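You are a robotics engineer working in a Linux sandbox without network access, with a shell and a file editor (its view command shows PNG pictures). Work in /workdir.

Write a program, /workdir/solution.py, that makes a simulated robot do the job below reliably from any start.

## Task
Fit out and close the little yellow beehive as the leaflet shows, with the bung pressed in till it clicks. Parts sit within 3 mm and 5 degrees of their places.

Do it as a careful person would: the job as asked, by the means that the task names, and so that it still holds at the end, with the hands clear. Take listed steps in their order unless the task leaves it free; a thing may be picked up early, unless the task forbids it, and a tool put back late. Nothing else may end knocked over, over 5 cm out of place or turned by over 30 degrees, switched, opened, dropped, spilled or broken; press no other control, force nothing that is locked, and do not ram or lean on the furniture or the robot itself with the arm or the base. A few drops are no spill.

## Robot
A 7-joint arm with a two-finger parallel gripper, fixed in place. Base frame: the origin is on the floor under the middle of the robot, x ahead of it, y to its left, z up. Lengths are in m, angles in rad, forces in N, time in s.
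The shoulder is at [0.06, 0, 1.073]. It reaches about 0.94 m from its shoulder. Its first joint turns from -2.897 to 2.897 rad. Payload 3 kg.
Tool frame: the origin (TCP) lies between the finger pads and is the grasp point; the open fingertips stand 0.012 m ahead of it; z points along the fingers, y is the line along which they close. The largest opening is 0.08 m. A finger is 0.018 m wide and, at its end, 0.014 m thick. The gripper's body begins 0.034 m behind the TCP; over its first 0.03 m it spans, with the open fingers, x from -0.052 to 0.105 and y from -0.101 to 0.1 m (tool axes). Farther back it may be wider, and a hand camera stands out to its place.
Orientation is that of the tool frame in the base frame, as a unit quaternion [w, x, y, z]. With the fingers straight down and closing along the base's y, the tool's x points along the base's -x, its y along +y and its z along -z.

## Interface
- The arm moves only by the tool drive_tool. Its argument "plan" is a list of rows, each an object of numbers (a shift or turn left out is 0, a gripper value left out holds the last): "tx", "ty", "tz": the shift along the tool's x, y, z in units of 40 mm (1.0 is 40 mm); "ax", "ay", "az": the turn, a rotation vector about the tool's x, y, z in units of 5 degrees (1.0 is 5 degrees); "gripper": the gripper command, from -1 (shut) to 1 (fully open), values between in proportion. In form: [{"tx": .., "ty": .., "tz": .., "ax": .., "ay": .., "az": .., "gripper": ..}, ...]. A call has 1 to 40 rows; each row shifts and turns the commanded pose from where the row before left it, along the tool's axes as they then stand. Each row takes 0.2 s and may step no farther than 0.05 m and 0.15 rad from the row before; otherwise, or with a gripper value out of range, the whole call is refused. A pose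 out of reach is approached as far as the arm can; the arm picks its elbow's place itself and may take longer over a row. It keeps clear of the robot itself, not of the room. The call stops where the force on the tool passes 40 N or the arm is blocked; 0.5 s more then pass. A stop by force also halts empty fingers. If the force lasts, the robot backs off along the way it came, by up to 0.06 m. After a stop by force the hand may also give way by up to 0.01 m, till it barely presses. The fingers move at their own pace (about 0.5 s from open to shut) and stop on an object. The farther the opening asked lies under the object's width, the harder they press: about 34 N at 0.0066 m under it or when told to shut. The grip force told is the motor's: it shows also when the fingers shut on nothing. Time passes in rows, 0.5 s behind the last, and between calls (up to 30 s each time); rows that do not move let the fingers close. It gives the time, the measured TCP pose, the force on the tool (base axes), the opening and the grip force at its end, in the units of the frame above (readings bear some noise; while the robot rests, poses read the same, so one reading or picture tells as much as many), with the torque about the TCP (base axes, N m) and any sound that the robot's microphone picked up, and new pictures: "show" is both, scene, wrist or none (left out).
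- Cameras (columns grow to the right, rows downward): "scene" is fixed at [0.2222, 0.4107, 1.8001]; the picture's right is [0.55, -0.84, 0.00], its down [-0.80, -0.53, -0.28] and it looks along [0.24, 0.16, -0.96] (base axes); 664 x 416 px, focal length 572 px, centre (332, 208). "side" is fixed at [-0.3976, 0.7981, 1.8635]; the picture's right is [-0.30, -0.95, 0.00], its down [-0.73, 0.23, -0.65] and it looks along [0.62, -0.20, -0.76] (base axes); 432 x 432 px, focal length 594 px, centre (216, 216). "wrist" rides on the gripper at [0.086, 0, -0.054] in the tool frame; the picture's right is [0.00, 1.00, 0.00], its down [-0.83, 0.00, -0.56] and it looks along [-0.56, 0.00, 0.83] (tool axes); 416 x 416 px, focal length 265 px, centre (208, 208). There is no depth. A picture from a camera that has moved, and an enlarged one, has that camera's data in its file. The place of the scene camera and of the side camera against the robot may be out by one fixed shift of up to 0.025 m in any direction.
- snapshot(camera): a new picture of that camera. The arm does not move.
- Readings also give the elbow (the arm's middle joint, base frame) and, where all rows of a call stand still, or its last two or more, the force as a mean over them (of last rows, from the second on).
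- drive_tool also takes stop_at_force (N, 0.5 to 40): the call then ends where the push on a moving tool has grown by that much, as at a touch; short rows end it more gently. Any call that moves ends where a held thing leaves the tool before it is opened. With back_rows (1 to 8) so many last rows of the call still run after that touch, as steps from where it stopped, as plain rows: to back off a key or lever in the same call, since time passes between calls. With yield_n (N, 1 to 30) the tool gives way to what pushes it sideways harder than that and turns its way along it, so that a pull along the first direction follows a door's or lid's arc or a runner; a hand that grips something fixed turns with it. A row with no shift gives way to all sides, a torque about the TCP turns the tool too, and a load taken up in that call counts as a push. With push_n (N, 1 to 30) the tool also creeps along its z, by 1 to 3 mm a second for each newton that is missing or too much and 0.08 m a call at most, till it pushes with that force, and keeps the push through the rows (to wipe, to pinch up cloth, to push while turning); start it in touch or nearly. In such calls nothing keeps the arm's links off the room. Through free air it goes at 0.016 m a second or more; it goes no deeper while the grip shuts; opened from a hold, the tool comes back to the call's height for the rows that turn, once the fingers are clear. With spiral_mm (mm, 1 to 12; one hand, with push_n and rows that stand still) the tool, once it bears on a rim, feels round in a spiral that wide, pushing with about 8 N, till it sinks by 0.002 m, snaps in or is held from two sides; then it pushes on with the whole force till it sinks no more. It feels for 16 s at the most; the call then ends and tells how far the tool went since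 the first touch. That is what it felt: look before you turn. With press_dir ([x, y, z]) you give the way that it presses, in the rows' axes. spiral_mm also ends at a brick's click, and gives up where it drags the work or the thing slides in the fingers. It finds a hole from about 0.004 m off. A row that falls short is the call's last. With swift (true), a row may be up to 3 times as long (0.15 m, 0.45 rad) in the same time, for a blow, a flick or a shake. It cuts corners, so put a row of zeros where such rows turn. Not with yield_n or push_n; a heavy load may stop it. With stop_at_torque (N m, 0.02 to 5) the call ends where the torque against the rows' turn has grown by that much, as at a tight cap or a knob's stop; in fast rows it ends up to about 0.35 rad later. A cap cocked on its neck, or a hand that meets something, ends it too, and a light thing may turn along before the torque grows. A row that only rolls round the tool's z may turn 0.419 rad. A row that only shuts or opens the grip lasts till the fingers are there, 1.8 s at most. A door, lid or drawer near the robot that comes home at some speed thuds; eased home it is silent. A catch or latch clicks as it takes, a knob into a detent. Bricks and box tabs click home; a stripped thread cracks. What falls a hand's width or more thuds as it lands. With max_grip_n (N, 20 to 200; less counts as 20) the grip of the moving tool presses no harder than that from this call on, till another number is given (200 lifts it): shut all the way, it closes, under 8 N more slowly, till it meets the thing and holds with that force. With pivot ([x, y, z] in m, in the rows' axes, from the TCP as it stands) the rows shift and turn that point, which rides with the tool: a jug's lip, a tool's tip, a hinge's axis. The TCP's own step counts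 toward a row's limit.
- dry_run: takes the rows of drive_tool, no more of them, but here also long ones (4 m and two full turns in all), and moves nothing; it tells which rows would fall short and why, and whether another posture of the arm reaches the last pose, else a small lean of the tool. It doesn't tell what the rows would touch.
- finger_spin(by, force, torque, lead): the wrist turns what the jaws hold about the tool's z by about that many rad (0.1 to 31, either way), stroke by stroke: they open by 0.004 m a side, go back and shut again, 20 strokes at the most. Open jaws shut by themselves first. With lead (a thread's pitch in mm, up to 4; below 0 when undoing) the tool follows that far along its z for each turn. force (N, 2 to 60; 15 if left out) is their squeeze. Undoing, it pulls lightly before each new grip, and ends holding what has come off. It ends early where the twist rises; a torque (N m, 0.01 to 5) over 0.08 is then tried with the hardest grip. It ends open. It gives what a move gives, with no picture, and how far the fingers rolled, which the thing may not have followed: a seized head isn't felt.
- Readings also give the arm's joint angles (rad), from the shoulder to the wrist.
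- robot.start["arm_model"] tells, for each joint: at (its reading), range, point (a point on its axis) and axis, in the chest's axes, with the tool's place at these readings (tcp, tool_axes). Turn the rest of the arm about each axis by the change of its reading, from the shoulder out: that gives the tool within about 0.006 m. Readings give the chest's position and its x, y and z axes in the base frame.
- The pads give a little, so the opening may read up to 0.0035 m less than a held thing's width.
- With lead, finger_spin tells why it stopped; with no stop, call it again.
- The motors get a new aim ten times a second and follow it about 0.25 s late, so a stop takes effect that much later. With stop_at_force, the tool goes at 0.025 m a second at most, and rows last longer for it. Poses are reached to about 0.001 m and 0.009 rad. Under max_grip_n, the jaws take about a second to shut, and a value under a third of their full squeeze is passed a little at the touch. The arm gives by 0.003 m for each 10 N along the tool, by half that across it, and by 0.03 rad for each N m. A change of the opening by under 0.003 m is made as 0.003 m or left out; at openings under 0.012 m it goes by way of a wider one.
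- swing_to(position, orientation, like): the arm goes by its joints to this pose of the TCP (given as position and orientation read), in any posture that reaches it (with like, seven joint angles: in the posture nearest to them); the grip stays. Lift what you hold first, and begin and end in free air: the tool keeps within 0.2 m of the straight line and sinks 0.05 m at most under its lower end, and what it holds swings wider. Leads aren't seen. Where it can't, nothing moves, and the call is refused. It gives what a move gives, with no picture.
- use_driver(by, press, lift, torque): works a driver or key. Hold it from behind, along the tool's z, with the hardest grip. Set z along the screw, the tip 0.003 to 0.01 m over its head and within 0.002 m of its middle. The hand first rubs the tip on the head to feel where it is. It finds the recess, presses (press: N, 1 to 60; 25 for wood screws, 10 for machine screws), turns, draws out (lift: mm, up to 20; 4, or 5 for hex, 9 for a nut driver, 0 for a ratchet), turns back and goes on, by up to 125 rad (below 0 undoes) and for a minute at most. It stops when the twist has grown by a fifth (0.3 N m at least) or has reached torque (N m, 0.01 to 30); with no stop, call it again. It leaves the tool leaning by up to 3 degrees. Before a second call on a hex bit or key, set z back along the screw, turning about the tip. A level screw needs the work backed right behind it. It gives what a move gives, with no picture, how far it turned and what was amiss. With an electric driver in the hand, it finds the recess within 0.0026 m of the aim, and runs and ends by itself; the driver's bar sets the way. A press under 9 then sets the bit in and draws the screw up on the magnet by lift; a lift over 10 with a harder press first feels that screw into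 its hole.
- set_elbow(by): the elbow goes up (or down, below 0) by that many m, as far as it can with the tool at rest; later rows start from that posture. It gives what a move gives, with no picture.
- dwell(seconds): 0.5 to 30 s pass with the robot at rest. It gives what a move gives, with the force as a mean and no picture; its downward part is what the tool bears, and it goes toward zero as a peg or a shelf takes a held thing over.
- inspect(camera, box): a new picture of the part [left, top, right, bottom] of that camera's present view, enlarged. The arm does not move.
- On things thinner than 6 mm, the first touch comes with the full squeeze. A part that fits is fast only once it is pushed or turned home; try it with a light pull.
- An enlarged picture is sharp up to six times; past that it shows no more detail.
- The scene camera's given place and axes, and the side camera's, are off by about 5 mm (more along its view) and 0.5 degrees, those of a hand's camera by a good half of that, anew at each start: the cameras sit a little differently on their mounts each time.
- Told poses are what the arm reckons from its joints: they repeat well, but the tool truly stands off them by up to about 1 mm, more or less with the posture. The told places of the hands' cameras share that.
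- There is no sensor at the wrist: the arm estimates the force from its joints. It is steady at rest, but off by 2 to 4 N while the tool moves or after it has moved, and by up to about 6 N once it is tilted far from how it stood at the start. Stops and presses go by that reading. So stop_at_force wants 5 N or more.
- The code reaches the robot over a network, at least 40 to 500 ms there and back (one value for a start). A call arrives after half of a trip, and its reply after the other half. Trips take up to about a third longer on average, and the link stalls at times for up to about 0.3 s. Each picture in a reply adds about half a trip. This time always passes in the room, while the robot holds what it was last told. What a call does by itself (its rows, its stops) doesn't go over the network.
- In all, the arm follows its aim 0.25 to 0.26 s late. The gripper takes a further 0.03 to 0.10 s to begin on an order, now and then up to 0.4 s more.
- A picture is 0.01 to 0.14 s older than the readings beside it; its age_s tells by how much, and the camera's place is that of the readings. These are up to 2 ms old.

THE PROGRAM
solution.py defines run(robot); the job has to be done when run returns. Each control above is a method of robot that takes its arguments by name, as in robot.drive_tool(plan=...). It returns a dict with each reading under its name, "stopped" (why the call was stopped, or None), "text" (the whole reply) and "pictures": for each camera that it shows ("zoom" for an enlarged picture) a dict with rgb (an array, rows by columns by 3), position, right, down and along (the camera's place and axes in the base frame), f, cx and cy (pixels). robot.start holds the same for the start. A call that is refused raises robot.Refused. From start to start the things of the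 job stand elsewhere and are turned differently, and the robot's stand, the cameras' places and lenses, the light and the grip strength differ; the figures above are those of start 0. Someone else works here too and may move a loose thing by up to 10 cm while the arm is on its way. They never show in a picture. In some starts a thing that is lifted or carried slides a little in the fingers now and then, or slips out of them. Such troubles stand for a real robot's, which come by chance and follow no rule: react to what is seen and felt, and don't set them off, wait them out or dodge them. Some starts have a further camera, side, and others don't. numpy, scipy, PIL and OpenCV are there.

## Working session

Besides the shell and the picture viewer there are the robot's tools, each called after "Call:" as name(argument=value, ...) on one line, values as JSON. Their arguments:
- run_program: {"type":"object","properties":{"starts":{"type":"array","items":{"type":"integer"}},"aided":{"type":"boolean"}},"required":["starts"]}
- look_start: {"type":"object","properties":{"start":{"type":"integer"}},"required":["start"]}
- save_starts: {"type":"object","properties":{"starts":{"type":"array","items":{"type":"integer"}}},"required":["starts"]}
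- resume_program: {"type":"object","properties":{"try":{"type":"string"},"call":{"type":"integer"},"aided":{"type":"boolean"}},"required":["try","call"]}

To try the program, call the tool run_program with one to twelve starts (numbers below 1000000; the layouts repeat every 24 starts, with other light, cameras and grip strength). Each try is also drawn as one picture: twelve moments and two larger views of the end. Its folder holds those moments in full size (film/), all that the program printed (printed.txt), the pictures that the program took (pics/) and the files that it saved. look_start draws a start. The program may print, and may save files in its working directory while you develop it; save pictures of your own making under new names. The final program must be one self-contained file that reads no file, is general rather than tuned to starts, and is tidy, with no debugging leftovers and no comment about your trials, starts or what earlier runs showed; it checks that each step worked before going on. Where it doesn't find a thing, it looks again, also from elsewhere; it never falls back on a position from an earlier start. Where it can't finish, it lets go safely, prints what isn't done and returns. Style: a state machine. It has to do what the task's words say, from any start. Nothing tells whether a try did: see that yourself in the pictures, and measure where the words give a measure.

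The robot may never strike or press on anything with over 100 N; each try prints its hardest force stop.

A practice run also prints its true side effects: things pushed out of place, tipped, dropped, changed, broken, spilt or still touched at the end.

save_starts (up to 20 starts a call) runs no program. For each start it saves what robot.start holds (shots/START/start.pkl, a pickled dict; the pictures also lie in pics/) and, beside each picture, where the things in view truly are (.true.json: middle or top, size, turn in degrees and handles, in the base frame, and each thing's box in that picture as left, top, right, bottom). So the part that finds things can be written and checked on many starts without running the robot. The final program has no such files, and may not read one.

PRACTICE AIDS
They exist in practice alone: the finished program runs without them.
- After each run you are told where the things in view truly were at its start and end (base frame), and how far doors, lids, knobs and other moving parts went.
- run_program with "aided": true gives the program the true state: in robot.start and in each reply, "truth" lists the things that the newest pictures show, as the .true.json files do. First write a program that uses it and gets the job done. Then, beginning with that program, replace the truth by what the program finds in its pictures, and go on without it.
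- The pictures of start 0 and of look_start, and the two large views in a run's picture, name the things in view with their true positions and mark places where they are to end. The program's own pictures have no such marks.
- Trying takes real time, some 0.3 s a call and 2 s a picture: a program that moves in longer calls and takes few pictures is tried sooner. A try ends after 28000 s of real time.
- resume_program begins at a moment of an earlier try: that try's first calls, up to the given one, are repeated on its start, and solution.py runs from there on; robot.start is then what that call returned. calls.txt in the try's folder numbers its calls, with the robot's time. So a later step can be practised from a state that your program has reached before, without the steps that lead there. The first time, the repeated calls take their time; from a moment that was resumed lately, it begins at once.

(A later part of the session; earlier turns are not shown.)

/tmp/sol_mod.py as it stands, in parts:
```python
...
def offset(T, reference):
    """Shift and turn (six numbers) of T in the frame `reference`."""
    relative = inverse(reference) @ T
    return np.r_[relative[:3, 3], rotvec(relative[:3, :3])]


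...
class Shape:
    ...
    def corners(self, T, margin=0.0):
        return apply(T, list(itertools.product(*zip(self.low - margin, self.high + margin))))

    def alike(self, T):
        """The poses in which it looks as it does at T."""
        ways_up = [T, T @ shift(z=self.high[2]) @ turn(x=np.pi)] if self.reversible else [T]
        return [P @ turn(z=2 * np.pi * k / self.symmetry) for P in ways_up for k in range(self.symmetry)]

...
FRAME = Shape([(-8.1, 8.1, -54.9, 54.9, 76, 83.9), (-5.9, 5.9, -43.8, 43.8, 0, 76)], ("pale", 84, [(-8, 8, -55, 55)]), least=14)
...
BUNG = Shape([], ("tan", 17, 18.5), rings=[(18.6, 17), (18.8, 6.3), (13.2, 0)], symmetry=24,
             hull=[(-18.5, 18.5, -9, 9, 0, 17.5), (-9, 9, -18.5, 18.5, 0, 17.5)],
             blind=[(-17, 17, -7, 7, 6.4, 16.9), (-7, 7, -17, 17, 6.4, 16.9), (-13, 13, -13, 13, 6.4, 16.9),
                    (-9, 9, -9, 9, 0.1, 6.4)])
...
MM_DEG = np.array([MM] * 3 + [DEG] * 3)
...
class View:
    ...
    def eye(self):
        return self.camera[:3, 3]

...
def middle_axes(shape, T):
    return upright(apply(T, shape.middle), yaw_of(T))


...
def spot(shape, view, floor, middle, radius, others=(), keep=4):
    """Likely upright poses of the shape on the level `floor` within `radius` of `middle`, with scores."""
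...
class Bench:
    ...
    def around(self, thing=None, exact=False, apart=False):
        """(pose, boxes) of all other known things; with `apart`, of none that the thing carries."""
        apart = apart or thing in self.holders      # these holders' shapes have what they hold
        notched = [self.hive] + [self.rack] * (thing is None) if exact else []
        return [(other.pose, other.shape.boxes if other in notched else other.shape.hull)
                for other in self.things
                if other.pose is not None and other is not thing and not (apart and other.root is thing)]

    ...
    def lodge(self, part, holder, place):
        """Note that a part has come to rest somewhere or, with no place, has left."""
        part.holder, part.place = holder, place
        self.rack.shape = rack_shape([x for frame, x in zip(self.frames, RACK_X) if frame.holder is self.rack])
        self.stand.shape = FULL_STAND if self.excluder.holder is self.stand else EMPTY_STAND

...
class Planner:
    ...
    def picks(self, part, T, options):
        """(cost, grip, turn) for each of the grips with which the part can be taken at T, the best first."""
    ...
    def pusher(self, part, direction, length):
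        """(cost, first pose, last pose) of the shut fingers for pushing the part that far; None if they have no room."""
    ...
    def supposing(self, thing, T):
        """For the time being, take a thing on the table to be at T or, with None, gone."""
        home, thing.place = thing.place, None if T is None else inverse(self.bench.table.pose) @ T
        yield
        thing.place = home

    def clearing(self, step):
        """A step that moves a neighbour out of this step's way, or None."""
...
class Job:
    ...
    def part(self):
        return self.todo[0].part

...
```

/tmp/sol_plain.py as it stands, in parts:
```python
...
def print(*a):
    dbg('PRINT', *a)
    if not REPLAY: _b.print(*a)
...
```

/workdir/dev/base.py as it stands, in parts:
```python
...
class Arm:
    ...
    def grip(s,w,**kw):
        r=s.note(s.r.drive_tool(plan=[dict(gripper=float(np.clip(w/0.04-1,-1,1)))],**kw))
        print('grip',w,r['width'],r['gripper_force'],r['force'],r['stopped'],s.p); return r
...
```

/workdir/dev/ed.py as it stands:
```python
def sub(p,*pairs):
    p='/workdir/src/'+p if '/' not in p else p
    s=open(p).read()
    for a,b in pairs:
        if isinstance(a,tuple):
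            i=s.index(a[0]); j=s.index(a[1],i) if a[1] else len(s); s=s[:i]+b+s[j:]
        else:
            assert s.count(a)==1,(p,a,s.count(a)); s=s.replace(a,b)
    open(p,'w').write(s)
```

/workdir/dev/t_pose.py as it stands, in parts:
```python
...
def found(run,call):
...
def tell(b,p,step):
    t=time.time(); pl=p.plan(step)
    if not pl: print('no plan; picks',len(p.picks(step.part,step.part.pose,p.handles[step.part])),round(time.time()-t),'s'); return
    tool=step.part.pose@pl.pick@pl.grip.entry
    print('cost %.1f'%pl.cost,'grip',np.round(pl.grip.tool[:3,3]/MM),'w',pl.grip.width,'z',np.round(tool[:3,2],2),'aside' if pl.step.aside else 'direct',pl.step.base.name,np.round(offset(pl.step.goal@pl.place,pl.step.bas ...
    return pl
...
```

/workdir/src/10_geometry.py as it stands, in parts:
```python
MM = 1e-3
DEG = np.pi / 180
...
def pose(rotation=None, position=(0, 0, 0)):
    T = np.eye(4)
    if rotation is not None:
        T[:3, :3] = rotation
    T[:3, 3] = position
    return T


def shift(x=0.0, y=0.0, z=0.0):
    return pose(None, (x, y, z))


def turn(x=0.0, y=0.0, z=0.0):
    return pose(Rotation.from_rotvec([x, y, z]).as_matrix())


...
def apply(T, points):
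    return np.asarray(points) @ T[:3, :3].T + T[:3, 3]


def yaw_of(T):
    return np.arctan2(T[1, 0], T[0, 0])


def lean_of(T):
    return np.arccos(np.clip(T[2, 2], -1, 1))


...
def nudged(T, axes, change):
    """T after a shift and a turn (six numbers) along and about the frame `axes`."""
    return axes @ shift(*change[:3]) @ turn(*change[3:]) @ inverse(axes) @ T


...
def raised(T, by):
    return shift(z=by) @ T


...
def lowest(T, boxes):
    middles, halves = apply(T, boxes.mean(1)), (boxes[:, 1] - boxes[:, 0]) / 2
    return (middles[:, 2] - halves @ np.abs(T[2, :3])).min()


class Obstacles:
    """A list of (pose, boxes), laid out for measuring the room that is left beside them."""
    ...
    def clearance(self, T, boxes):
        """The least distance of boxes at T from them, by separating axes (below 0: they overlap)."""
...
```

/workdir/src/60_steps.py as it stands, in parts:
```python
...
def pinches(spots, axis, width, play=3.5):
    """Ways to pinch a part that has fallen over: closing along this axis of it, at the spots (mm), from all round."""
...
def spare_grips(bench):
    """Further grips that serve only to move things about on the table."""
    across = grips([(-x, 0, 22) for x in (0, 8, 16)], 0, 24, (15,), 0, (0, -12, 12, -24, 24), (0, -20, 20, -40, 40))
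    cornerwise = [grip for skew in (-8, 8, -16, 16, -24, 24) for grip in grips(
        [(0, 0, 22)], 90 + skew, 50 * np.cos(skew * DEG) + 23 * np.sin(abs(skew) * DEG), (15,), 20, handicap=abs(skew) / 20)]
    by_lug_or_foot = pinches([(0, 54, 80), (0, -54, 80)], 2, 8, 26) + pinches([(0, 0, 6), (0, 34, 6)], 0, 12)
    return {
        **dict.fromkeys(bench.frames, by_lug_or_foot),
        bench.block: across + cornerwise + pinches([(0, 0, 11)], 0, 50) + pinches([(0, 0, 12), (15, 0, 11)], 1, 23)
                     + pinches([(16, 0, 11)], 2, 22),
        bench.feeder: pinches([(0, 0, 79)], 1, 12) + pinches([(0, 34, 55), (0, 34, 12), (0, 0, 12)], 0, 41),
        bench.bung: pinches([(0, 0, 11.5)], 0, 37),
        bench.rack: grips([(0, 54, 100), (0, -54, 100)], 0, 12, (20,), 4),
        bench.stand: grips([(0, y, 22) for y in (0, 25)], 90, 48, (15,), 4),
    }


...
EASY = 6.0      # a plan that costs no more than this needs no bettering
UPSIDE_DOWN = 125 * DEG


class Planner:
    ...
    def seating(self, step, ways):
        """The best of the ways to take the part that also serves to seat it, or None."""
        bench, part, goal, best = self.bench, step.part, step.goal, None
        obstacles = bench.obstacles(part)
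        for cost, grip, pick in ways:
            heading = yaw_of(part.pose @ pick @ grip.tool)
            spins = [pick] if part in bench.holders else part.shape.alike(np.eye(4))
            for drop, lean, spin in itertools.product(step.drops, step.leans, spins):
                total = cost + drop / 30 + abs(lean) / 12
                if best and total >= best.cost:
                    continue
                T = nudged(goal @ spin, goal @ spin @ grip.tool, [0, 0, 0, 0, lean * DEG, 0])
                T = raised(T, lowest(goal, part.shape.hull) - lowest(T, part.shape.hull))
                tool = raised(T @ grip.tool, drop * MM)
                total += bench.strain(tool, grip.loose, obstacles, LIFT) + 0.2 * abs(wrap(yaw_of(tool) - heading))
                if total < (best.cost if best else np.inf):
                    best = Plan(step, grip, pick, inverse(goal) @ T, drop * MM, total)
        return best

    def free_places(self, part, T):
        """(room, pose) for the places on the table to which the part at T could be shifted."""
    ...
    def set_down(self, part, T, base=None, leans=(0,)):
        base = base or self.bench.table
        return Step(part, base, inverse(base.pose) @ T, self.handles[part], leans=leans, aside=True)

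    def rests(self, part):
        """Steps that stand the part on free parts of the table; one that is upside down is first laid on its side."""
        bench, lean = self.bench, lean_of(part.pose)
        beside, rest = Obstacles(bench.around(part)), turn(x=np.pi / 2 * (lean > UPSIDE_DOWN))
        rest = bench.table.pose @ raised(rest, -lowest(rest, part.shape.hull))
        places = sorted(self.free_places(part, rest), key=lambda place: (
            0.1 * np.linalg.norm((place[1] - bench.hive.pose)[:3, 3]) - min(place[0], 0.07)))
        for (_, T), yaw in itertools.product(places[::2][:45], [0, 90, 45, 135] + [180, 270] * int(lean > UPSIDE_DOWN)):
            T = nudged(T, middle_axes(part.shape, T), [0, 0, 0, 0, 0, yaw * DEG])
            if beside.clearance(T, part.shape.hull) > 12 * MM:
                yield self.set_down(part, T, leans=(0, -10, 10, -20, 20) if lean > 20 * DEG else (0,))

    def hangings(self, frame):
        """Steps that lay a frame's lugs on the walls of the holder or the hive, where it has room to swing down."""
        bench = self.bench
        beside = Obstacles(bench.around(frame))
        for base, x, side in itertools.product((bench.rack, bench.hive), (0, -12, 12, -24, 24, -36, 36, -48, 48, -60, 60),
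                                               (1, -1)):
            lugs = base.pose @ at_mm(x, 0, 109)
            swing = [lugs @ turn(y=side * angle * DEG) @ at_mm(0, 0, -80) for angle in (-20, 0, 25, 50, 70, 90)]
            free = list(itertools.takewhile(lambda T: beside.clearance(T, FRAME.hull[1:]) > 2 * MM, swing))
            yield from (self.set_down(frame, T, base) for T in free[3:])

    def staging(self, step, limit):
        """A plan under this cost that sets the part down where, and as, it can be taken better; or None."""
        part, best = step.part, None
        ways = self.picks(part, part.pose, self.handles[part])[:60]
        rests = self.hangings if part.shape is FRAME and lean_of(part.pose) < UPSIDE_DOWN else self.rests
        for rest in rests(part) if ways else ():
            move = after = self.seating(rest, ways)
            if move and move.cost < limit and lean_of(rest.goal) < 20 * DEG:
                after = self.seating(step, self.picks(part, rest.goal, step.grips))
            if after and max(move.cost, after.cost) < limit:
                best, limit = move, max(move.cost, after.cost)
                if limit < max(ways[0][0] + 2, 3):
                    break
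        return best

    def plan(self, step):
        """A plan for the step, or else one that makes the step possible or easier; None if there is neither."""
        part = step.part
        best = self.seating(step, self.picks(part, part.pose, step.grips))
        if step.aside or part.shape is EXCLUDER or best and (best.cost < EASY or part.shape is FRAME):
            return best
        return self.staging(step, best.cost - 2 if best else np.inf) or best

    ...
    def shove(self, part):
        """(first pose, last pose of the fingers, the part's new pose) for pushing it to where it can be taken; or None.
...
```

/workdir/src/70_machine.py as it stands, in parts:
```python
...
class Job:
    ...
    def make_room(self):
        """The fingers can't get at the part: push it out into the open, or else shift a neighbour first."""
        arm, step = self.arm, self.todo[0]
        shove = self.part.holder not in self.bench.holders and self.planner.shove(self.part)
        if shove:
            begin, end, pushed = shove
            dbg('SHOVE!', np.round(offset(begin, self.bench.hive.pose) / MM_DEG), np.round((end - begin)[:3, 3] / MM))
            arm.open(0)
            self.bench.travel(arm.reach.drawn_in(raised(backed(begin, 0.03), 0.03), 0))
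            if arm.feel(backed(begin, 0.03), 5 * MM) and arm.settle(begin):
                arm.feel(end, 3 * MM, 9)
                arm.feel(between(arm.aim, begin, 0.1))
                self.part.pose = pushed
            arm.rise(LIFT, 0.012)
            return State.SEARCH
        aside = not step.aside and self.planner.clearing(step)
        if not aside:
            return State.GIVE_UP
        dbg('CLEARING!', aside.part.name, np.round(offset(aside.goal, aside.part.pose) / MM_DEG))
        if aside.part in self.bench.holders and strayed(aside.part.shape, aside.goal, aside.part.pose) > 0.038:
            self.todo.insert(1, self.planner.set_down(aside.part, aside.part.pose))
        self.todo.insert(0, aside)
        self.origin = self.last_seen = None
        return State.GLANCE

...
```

View /tmp/a.png

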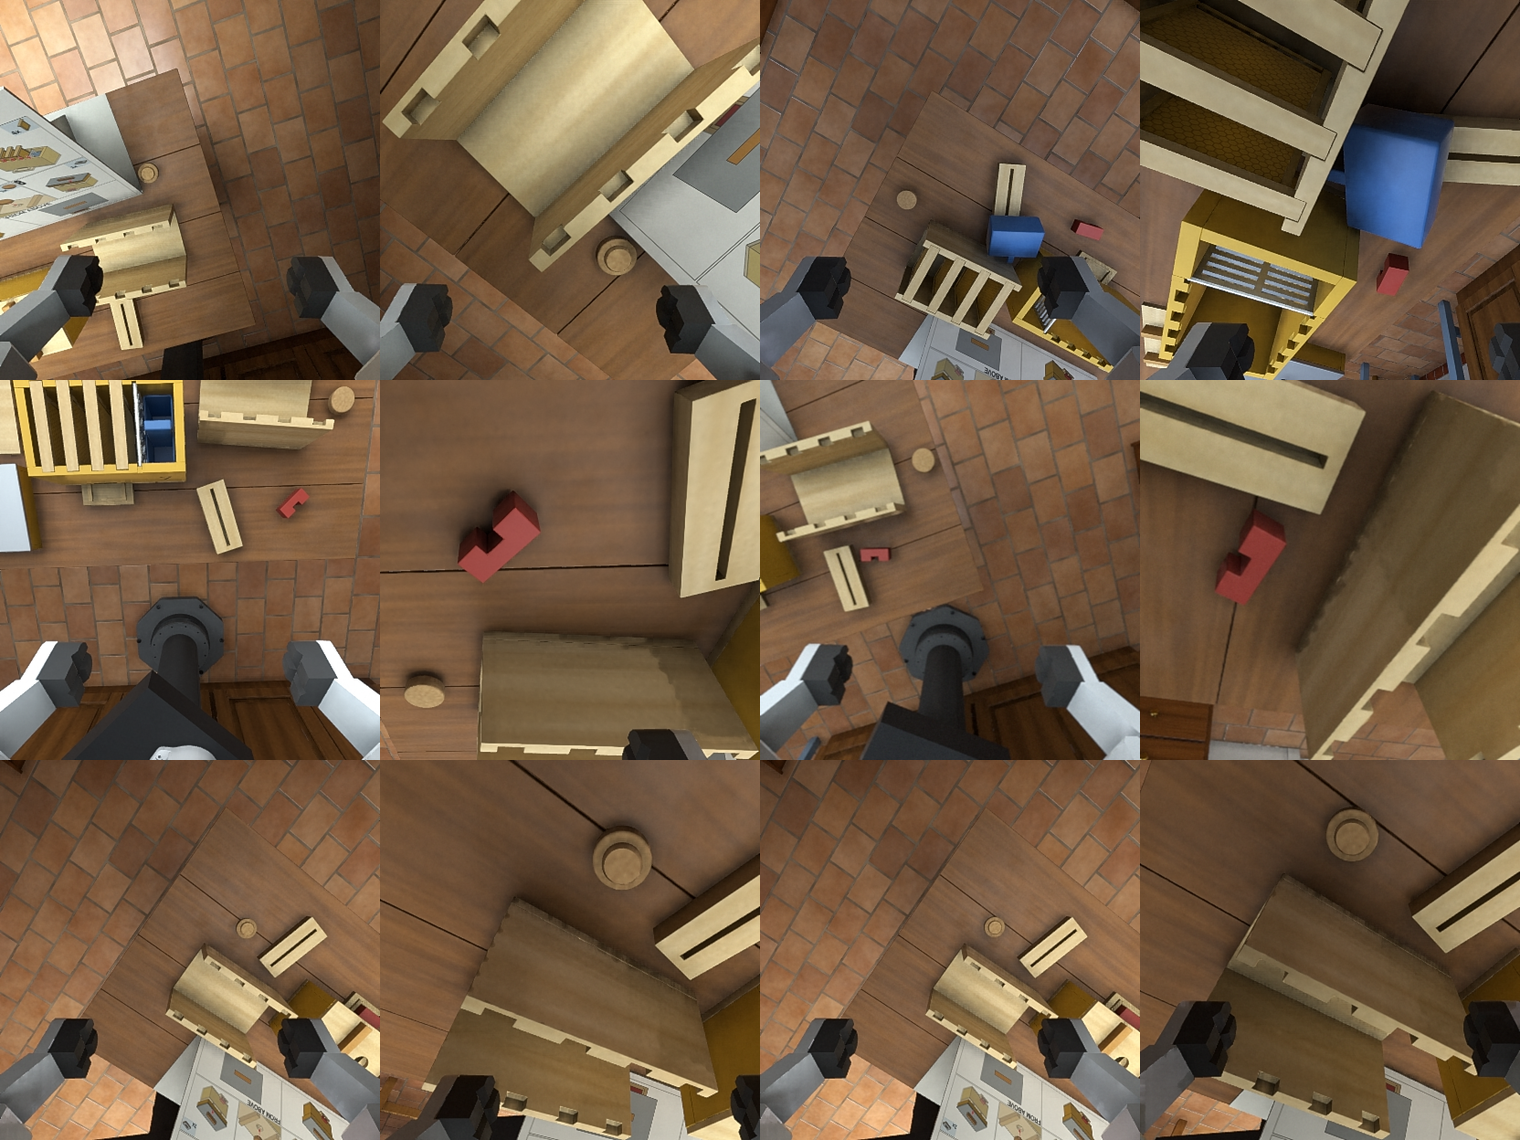

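```bash
cd /workdir/dev; cat ../src/10_geometry.py | sed -n '60,170p'; cat > /tmp/t.py <<'EOF'
from t_pose import *
for a in ('036_start59:709','036_start61:334','036_start62:581','036_start51:658','036_start52:106'):
    run,k=a.split(':'); b,p,step=found(run,int(k)); part=step.part
    t=time.time(); ways=p.picks(part,part.pose,p.handles[part]); print(a,len(p.handles[part]),len(ways),round(time.time()-t,1),'s')
    seen=set()
    for c,g,spin in ways:
        tool=part.pose@spin@g.entry; key=(round(g.width*1000),round(np.arcsin(tool[2,0])/DEG),round(np.arcsin(tool[2,1])/DEG/5)*5,*np.round((spin@g.tool)[2,[0,2]],1))
        if key not in seen and len(seen)<14: seen.add(key); print('   %.1f'%c,'w',key[0],'tilt',key[1],'roll',key[2],'part up in tool x,z',key[3],key[4])
EOF
PYTHONPATH=.:$PYTHONPATH python /tmp/t.py
```

```text
def wrap(angle, period=2 * np.pi):
    return (angle + period / 2) % period - period / 2


def at_mm(*place):
    return shift(*np.array(place) * MM)


def nudged(T, axes, change):
    """T after a shift and a turn (six numbers) along and about the frame `axes`."""
    return axes @ shift(*change[:3]) @ turn(*change[3:]) @ inverse(axes) @ T


def offset(T, reference):
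    """Shift and turn (six numbers) of T in the frame `reference`."""
    relative = inverse(reference) @ T
    return np.r_[relative[:3, 3], rotvec(relative[:3, :3])]


def angle_between(A, B):
    return np.linalg.norm(offset(A, B)[3:])


def between(A, B, share):
    """The pose that share of the way from A to B."""
    rotation = turn(*share * rotvec(A[:3, :3].T @ B[:3, :3]))[:3, :3]
    return pose(A[:3, :3] @ rotation, A[:3, 3] + share * (B[:3, 3] - A[:3, 3]))


def raised(T, by):
    return shift(z=by) @ T


def plumb(T):
    """The frame T turned about its y till its z points as straight down as it can; as it is if its y is steep."""
    across = T[:3, 1]
    down = unit(across[2] * across - [0, 0, 1]) if abs(across[2]) < 0.7 else T[:3, 2]
    return pose(np.c_[np.cross(across, down), across, down], T[:3, 3])


def boxes_mm(*spans):
    """Boxes from rows of (x0, x1, y0, y1, z0, z1) in mm."""
    spans = np.sort(np.array(spans, float).reshape(-1, 3, 2), axis=2)
    return spans.transpose(0, 2, 1) * MM


def entering(starts, rays, boxes):
    """After how many of its lengths each ray meets the first of the boxes (infinite if it meets none)."""
    rays = np.where(np.abs(rays) < 1e-9, 1e-9, rays)[..., None, :]
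    low = (boxes[:, 0] + 2e-5 - starts[..., None, :]) / rays
    high = (boxes[:, 1] - 2e-5 - starts[..., None, :]) / rays
    enter, leave = np.minimum(low, high).max(-1), np.maximum(low, high).min(-1)
    return np.where((enter < leave) & (leave > 0), enter, np.inf).min(-1)


def cast(starts, rays, solids):
    """The same for a list of (pose, boxes)."""
    return np.min([entering(apply(inverse(T), starts), rays @ T[:3, :3], boxes) for T, boxes in solids], axis=0)


def hidden(points, eye, boxes):
    """Which points have one of the boxes between them and the eye."""
    return entering(points, eye - points, boxes) < 1


def lowest(T, boxes):
    middles, halves = apply(T, boxes.mean(1)), (boxes[:, 1] - boxes[:, 0]) / 2
    return (middles[:, 2] - halves @ np.abs(T[2, :3])).min()


class Obstacles:
    """A list of (pose, boxes), laid out for measuring the room that is left beside them."""

    def __init__(self, solids):
        self.axes = np.concatenate([np.tile(T[:3, :3].T, (len(boxes), 1, 1)) for T, boxes in solids])
        self.middles = np.concatenate([apply(T, boxes.mean(1)) for T, boxes in solids])
        self.halves = np.concatenate([boxes[:, 1] - boxes[:, 0] for _, boxes in solids]) / 2

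    def clearance(self, T, boxes):
        """The least distance of boxes at T from them, by separating axes (below 0: they overlap)."""
        theirs, middles = self.axes @ T[:3, :3], (self.middles - T[:3, 3]) @ T[:3, :3]
        ours = np.broadcast_to(np.eye(3), theirs.shape)
        axes = np.hstack([ours, theirs, np.cross(ours[:, :, None], theirs[:, None]).reshape(-1, 9, 3)])
        length = np.linalg.norm(axes, axis=2, keepdims=True)
        axes = np.where(length > 1e-3, axes / np.maximum(length, 1e-3), (1, 0, 0))
        apart = (np.abs(axes @ boxes.mean(1).T - axes @ middles[..., None])
                 - np.abs(axes) @ (boxes[:, 1] - boxes[:, 0]).T / 2
                 - np.abs(axes @ theirs.transpose(0, 2, 1)) @ self.halves[..., None])
        return apart.max(1).min()

    def distance(self, points):
        """The least distance of the points from them."""
        local = (points - self.middles[:, None]) @ self.axes.transpose(0, 2, 1)
        return np.linalg.norm(np.maximum(np.abs(local) - self.halves[:, None], 0), axis=2).min()


def distance(points, T, boxes):
    """Distance of each point from a set of boxes."""
    local = apply(inverse(T), points)[:, None]
    outside = np.maximum(np.maximum(boxes[None, :, 0] - local, local - boxes[None, :, 1]), 0)
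    return np.linalg.norm(outside, axis=2).min(1)


036_start59:709 2145 43 0.5 s
   2.1 w 22 tilt 0 roll 0 part up in tool x,z 0.0 0.0
   2.3 w 22 tilt 12 roll 0 part up in tool x,z 0.0 0.0
   2.4 w 50 tilt -6 roll 0 part up in tool x,z -1.0 0.1
   2.4 w 50 tilt 6 roll 0 part up in tool x,z -1.0 -0.1
   2.7 w 22 tilt 24 roll 0 part up in tool x,z 0.0 0.0
   2.7 w 50 tilt 30 roll 0 part up in tool x,z 0.9 0.5
   2.7 w 50 tilt 42 roll 0 part up in tool x,z 0.7 0.7
   2.7 w 22 tilt -12 roll 0 part up in tool x,z 0.0 0.0
   2.9 w 50 tilt -18 roll 0 part up in tool x,z -1.0 0.3
   3.2 w 50 tilt 18 roll 0 part up in tool x,z 1.0 0.3
   3.6 w 22 tilt 36 roll 0 part up in tool x,z 0.0 0.0
   4.8 w 50 tilt 6 roll 0 part up in tool x,z 1.0 0.1
   5.4 w 50 tilt -30 roll 0 part up in tool x,z -0.9 0.5
   5.8 w 22 tilt -24 roll 0 part up in tool x,z 0.0 0.0
036_start61:334 2145 0 0.4 s
036_start62:581 237 2 0.3 s
   4.7 w 37 tilt 0 roll 0 part up in tool x,z 0.0 1.0
036_start51:658 237 0 0.4 s
036_start52:106 758 0 0.1 s
```

```bash
cd /workdir/dev; cat > /tmp/e.py <<'EOF'
from ed import sub
sub('60_steps.py',
("""UPSIDE_DOWN = 125 * DEG
""","""POSTURES = [np.eye(4), turn(x=np.pi / 2), turn(y=np.pi / 2), turn(x=np.pi)]     # upright, on a side, upside down
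"""),
("bench.bung: pinches([(0, 0, 11.5)], 0, 37),","bench.bung: pinches([(0, 0, 11.5), (0, 0, 8.5)], 0, 37),"),
("""            heading = yaw_of(part.pose @ pick @ grip.tool)
            spins = [pick] if part in bench.holders else part.shape.alike(np.eye(4))
""","""            heading = yaw_of(part.pose @ pick @ grip.tool)
            spins = [pick] if part in bench.holders else part.shape.alike(np.eye(4))
            spins = [np.eye(4), turn(z=np.pi)] if step.aside and part.shape is BUNG else spins
"""),
(("    def rests(self, part):","    def hangings("),'''    def rests(self, part, posture, places=None):
        """Steps that set the part down in this posture, turned all ways, on free parts of the table or at the places.

        A part that has to be turned over may be let go leaning, as long as it is sure to fall into the posture.
        """
        bench, shape = self.bench, part.shape
        if shape is FRAME and lean_of(posture) == 0:
            yield from self.hangings(part)
            return
        beside, rest = Obstacles(bench.around(part)), bench.table.pose @ raised(posture, -lowest(posture, shape.hull))
        size = np.ptp(shape.corners(posture), axis=0)
        most = 0.7 * np.arctan2(size[:2].min(), size[2]) / DEG
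        if most < 12:
            return
        leans = sorted((lean for lean in np.arange(-45, 46, 7.5) if abs(lean) < most), key=abs)
        if abs(lean_of(part.pose) - lean_of(posture)) < 20 * DEG and places is None:
            leans = leans[:1]
        if places is None:
            places = [apply(T, shape.middle) for _, T in sorted(self.free_places(part, rest), key=lambda place: (
                0.1 * np.linalg.norm((place[1] - bench.hive.pose)[:3, 3]) - min(place[0], 0.07)))][::2][:45]
        for place, yaw in itertools.product(places, (0, 90, 45, 135) + (180, 270, 225, 315) * (0 < lean_of(posture) < 3)):
            T = nudged(rest, middle_axes(shape, rest), [0, 0, 0, 0, 0, yaw * DEG])
            T = shift(*(place - apply(T, shape.middle))[:2]) @ T
            if beside.clearance(T, shape.hull) > 12 * MM:
                yield self.set_down(part, T, leans=leans)

'''),
(("    def staging(self, step, limit):","    def plan(self"),'''    def prospect(self, step, T):
        """The cost of the next move with the part at T: seating it or, if it lies over, turning it up on the spot."""
        part, lean = step.part, lean_of(T)
        if lean < 20 * DEG:
            plans = [self.seating(step, self.picks(part, T, step.grips))]
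        else:
            ways = self.picks(part, T, self.handles[part])[:30]
            plans = [self.seating(rest, ways) for posture in POSTURES if 20 * DEG < lean - lean_of(posture) < 110 * DEG
                     for rest in self.rests(part, posture, [apply(T, part.shape.middle)])]
        return min((plan.cost for plan in plans if plan), default=np.inf)

    def staging(self, step, limit):
        """A plan under this cost that sets the part down as upright as can be, and where it can be taken better."""
        part, lean, best = step.part, lean_of(step.part.pose), None
        ways = self.picks(part, part.pose, self.handles[part])[:60]
        for posture in POSTURES:
            gain = lean - lean_of(posture)
            for rest in self.rests(part, posture) if ways and -30 * DEG < gain < 125 * DEG else ():
                move = self.seating(rest, ways)
                if move and move.cost < limit:
                    after = 0 if rest.base is not self.bench.table else self.prospect(step, rest.goal)
                    cost = max(move.cost, min(after, EASY + 2) if gain > 60 * DEG else after)
                    if cost < limit:
                        best, limit = move, cost
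                        if limit < max(ways[0][0] + 2, 3 if lean < 20 * DEG else EASY):
                            break
            if best:
                break
        return best

'''))
sub('70_machine.py',
("""        shove = self.part.holder not in self.bench.holders and self.planner.shove(self.part)
""","""        shove = self.part.holder not in self.bench.holders and self.planner.shove(self.part)
"""))
EOF
PYTHONPATH=.:$PYTHONPATH python /tmp/e.py; sed -n 1,58p ../src/10_geometry.py | grep -n "def shift" -A4; grep -n "def lean_of" -A4 ../src/10_geometry.py; timeout 550 python t_pose.py 036_start59:709 036_start61:334 036_start62:581 036_start51:182 036_start59:97
```

```text
25:def shift(x=0.0, y=0.0, z=0.0):
26-    return pose(None, (x, y, z))
27-
28-
29-def turn(x=0.0, y=0.0, z=0.0):
49:def lean_of(T):
50-    return np.arccos(np.clip(T[2, 2], -1, 1))
51-
52-
53-def unit(vector):Traceback (most recent call last):
  File "/workdir/dev/t_pose.py", line 21, in <module>
    run,call=a.split(':'); tell(*found(run,int(call)))
                           ~~~~^^^^^^^^^^^^^^^^^^^^^^^
  File "/workdir/dev/t_pose.py", line 14, in tell
    t=time.time(); pl=p.plan(step)
                      ~~~~~~^^^^^^
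  File "/tmp/sol_mod.py", line 1679, in plan
    return self.staging(step, best.cost - 2 if best else np.inf) or best
           ~~~~~~~~~~~~^^^^^^^^^^^^^^^^^^^^^^^^^^^^^^^^^^^^^^^^^
  File "/tmp/sol_mod.py", line 1660, in staging
    for rest in self.rests(part, posture) if ways and -30 * DEG < gain < 125 * DEG else ():
                ^^^^^^^^^^^^^^^^^^^^^^^^^^^^^^^^^^^^^^^^^^^^^^^^^^^^^^^^^^^^^^^^^^^^^^^^^^
  File "/tmp/sol_mod.py", line 1626, in rests
    for place, yaw in itertools.product(places, (0, 90, 45, 135) + (180, 270, 225, 315) * (0 < lean_of(posture) < 3)):
                                                                   ~~~~~~~~~~~~~~~~~~~~~^~~~~~~~~~~~~~~~~~~~~~~~~~~~
TypeError: can't multiply sequence by non-int of type 'numpy.bool'
```

```bash
cd /workdir/dev; cat > /tmp/e.py <<'EOF'
from ed import sub
sub('60_steps.py',
("(0, 90, 45, 135) + (180, 270, 225, 315) * (0 < lean_of(posture) < 3)):","range(0, 180 if abs(posture[2, 2]) > 0.5 else 360, 45)):"),
("if shape is FRAME and lean_of(posture) == 0:","if shape is FRAME and posture is POSTURES[0]:"))
EOF
PYTHONPATH=.:$PYTHONPATH python /tmp/e.py; timeout 550 python t_pose.py 036_start59:709 036_start61:334 036_start62:581 036_start51:182 036_start59:97
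```

```text
cost 5.2 grip [ 0.  4. 11.] w 0.05 z [-0.   0.1 -1. ] aside table [275. -75.  12.  90.   0.   0.] z [-0.07 -0.07 -0.99] 8 s
no plan; picks 0 1 s
cost 5.5 grip [0. 0. 0.] w 0.037 z [-0.  0. -1.] aside table [-300.  100.   17.  180.   -0.   -0.] z [ 0.  0. -1.] 10 s
cost 3.1 grip [ 8. 55. 80.] w 0.008 z [-0.07 -0.03 -1.  ] aside hive body [-80.  -0. 109. 127.  -0. 127.] z [ 0.07  0.07 -0.99] 1 s
no plan; picks 0 0 s
```

```bash
cd /workdir/dev; cat >> t_pose.py <<'EOF'
def chain(run,k,most=6):
    b,p,step=found(run,int(k)); print('==',run,k,step.part.name,'lean',round(lean_of(step.part.pose)/DEG))
    for _ in range(most):
        pl=tell(b,p,step)
        if pl and pl.step is step: return
        if pl:
            if pl.step.base is not b.table: return
            b.lodge(step.part,pl.step.base,pl.step.seat); continue
        t=time.time(); s=p.shove(step.part)
        if s: print('shove',np.round((s[1]-s[0])[:3,3]@b.hive.pose[:3,:3]/MM),round(time.time()-t),'s'); step.part.pose=s[2]; continue
        c=p.clearing(step)
        if not c: print('STUCK',round(time.time()-t),'s'); return
        print('clear',c.part.name,np.round(offset(c.goal,c.part.pose)/MM_DEG),round(time.time()-t),'s'); b.lodge(c.part,c.base,c.seat)
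EOF
cat > t_chain.py <<'EOF'
from t_pose import *
for a in sys.argv[1:]: chain(*a.split(':')); sys.stdout.flush()
EOF
(timeout 560 python t_chain.py 036_start59:709 036_start61:334 036_start52:106 > /tmp/c1.txt 2>&1 &) ; timeout 560 python t_chain.py 036_start62:581 036_start51:658 036_start59:97; sleep 5; cat /tmp/c1.txt
```

```text
== 036_start62 581 bung lean 180
cost 5.5 grip [0. 0. 0.] w 0.037 z [-0.  0. -1.] aside table [-300.  100.   17.  180.   -0.   -0.] z [ 0.  0. -1.] 10 s
cost 5.1 grip [0. 3. 1.] w 0.037 z [-0.29  0.29 -0.91] aside table [-350.  207.   22.    0.  143.  110.] z [-0.55 -0.55 -0.63] 49 s
cost 5.8 grip [ 0. -8. 11.] w 0.037 z [ 0.04  0.39 -0.92] aside table [-300.   93.    9.  -30.    0.   -0.] z [-0.47 -0.47 -0.74] 2 s
cost 0.7 grip [ 1.  0. 21.] w 0.037 z [-0.13 -0.04 -0.99] direct crown board [   0.   -0.   -0.   -0.   -0. -120.] z [-0.14 -0.04 -0.99] 1 s
== 036_start51 658 bung lean 179
no plan; picks 0 1 s
STUCK 22 s
== 036_start59 97 feeder lean 90
no plan; picks 0 0 s
clear frame holder [-505.  -48.   20.   -0.   -0.   -0.] 8 s
cost 4.1 grip [-4.  0. 81.] w 0.012 z [-0.34  0.21 -0.92] aside table [229.  25.   5.  -0.  15.   0.] z [ 0.55 -0.55 -0.63] 0 s
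cost 0.3 grip [-1.  0. 82.] w 0.012 z [ 0.1  -0.1  -0.99] direct hive body [73.  0. 10.  0.  0. -0.] z [ 0.1  -0.1  -0.99] 0 s
== 036_start59 709 entrance block lean 90
cost 5.2 grip [ 0.  4. 11.] w 0.05 z [-0.   0.1 -1. ] aside table [275. -75.  12.  90.   0.   0.] z [-0.07 -0.07 -0.99] 8 s
cost 5.9 grip [ 0.  8. 13.] w 0.05 z [ 0.22  0.22 -0.95] aside table [333. -75.   6.  24. -24. -88.] z [-0.47  0.47 -0.74] 5 s
cost 1.9 grip [-0. -7. 24.] w 0.05 z [-0.33  0.33 -0.88] direct hive body [-30. -72.  10.   0.  -0.  -0.] z [ 0.33  0.33 -0.88] 1 s
== 036_start61 334 entrance block lean 89
no plan; picks 0 1 s
clear excluder holder [-25.  -3.  -0.   0.   0.  -0.] 63 s
cost 4.7 grip [ 0. -4. 11.] w 0.05 z [ 0.12  0.05 -0.99] aside table [ 375.  -75.   12.    0. -127.  127.] z [-0.07 -0.07 -0.99] 10 s
cost 5.9 grip [ 0.  8. 13.] w 0.05 z [ 0.22  0.22 -0.95] aside table [ 358. -100.    6.   24.  -24.  -88.] z [-0.47  0.47 -0.74] 4 s
cost 2.4 grip [ -0. -13.  24.] w 0.05 z [-0.33  0.33 -0.88] direct hive body [-30. -72.  10.  -0.  -0.   0.] z [ 0.33  0.33 -0.88] 1 s
== 036_start52 106 feeder lean 114
no plan; picks 0 0 s
STUCK 1 s
```

```bash
cd /workdir/dev; cat > /tmp/t.py <<'EOF'
from t_pose import *
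for a in ('036_start51:658','036_start52:106'):
    run,k=a.split(':'); b,p,step=found(run,int(k)); part=step.part; T=part.pose; shape=part.shape
    beside=Obstacles(b.around(part)); H=b.hive.pose
    print(a,'clear now',beside.clearance(T,shape.hull),'reach',np.linalg.norm((T[:3,3]-b.arm.reach.shoulder)[:2]))
    for t in b.things:
        if t.holder is b.table and t.pose is not None: print('   ',t.name,np.round(offset(t.pose,H)/MM_DEG)[[0,1,5]],round(Obstacles([(t.pose,t.shape.hull)]).clearance(T,shape.hull)*1000))
    for ang in range(0,360,30):
        d=apply(turn(z=yaw_of(H)+ang*DEG),(1,0,0))
        print(ang,[round(beside.clearance(shift(*d*l)@T,shape.hull)*1000) for l in (.01,.02,.04,.06)],[ (lambda w: w and round(w[0],1))(p.pusher(part,d,l)) for l in (.02,.04)])
    for t in (b.rack,b.stand):
        with p.supposing(t,None): print('without',t.name,[round(c,1) for c,_,_ in p.picks(part,T,p.handles[part])][:5])
EOF
PYTHONPATH=.:$PYTHONPATH python /tmp/t.py
```

```text
036_start51:658 clear now 0.015192210351008983 reach 0.8035345038042476
    hive body [ 0.  0. -0.] 214
    leaflet [ 86. 145.  -0.] 15
    frame holder [251.  56.  -4.] 51
    roof [-249.  -92. -177.] 443
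    excluder holder [ 169. -108.   -9.] 235
    bung [320. 182.   0.] -17
0 [17, 26, 46, 59] [None, None]
30 [21, 26, 40, 58] [None, None]
60 [20, 25, 39, 55] [None, None]
90 [17, 26, 44, 62] [None, None]
120 [16, 23, 39, 54] [None, None]
150 [13, 17, 26, 35] [None, None]
180 [8, 8, 8, 8] [None, None]
210 [7, -1, -10, -17] [None, None]
240 [9, 1, -11, -3] [None, None]
270 [8, 6, 6, -9] [None, None]
300 [11, 16, 18, 1] [None, None]
330 [14, 23, 34, 30] [None, None]
without frame holder []
without excluder holder []
036_start52:106 clear now -0.0009629668399177031 reach 0.7503690928354365
    hive body [-0.  0.  0.] -1
    leaflet [ 15. 145.  -0.] 153
    frame holder [219.  57.   3.] -1
    roof [-312. -110.  175.] 292
    crown board [-300.   54. -176.] 294
    excluder holder [ 210. -118.   26.] 0
    feeder [181. -87. -39.] -42
    entrance block [  37. -138.   13.] 78
    bung [372. -14.  45.] 137
0 [-1, -3, -7, -11] [None, None]
30 [-6, -10, -19, -28] [np.float64(3.8), np.float64(4.6)]
60 [-9, -18, -35, -51] [np.float64(2.2), np.float64(2.2)]
90 [-11, -21, -41, -60] [np.float64(2.1), np.float64(2.2)]
120 [-10, -19, -37, -49] [np.float64(2.2), np.float64(2.3)]
150 [-10, -18, -36, -53] [np.float64(2.2), np.float64(2.2)]
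180 [-11, -21, -31, -40] [np.float64(2.2), np.float64(2.2)]
210 [-10, -11, -11, -21] [None, None]
240 [-6, -4, -8, -7] [None, None]
270 [-3, -7, -14, -15] [None, None]
300 [-4, -8, -15, -20] [None, None]
330 [-3, -6, -13, -14] [None, None]
without frame holder []
without excluder holder []
```

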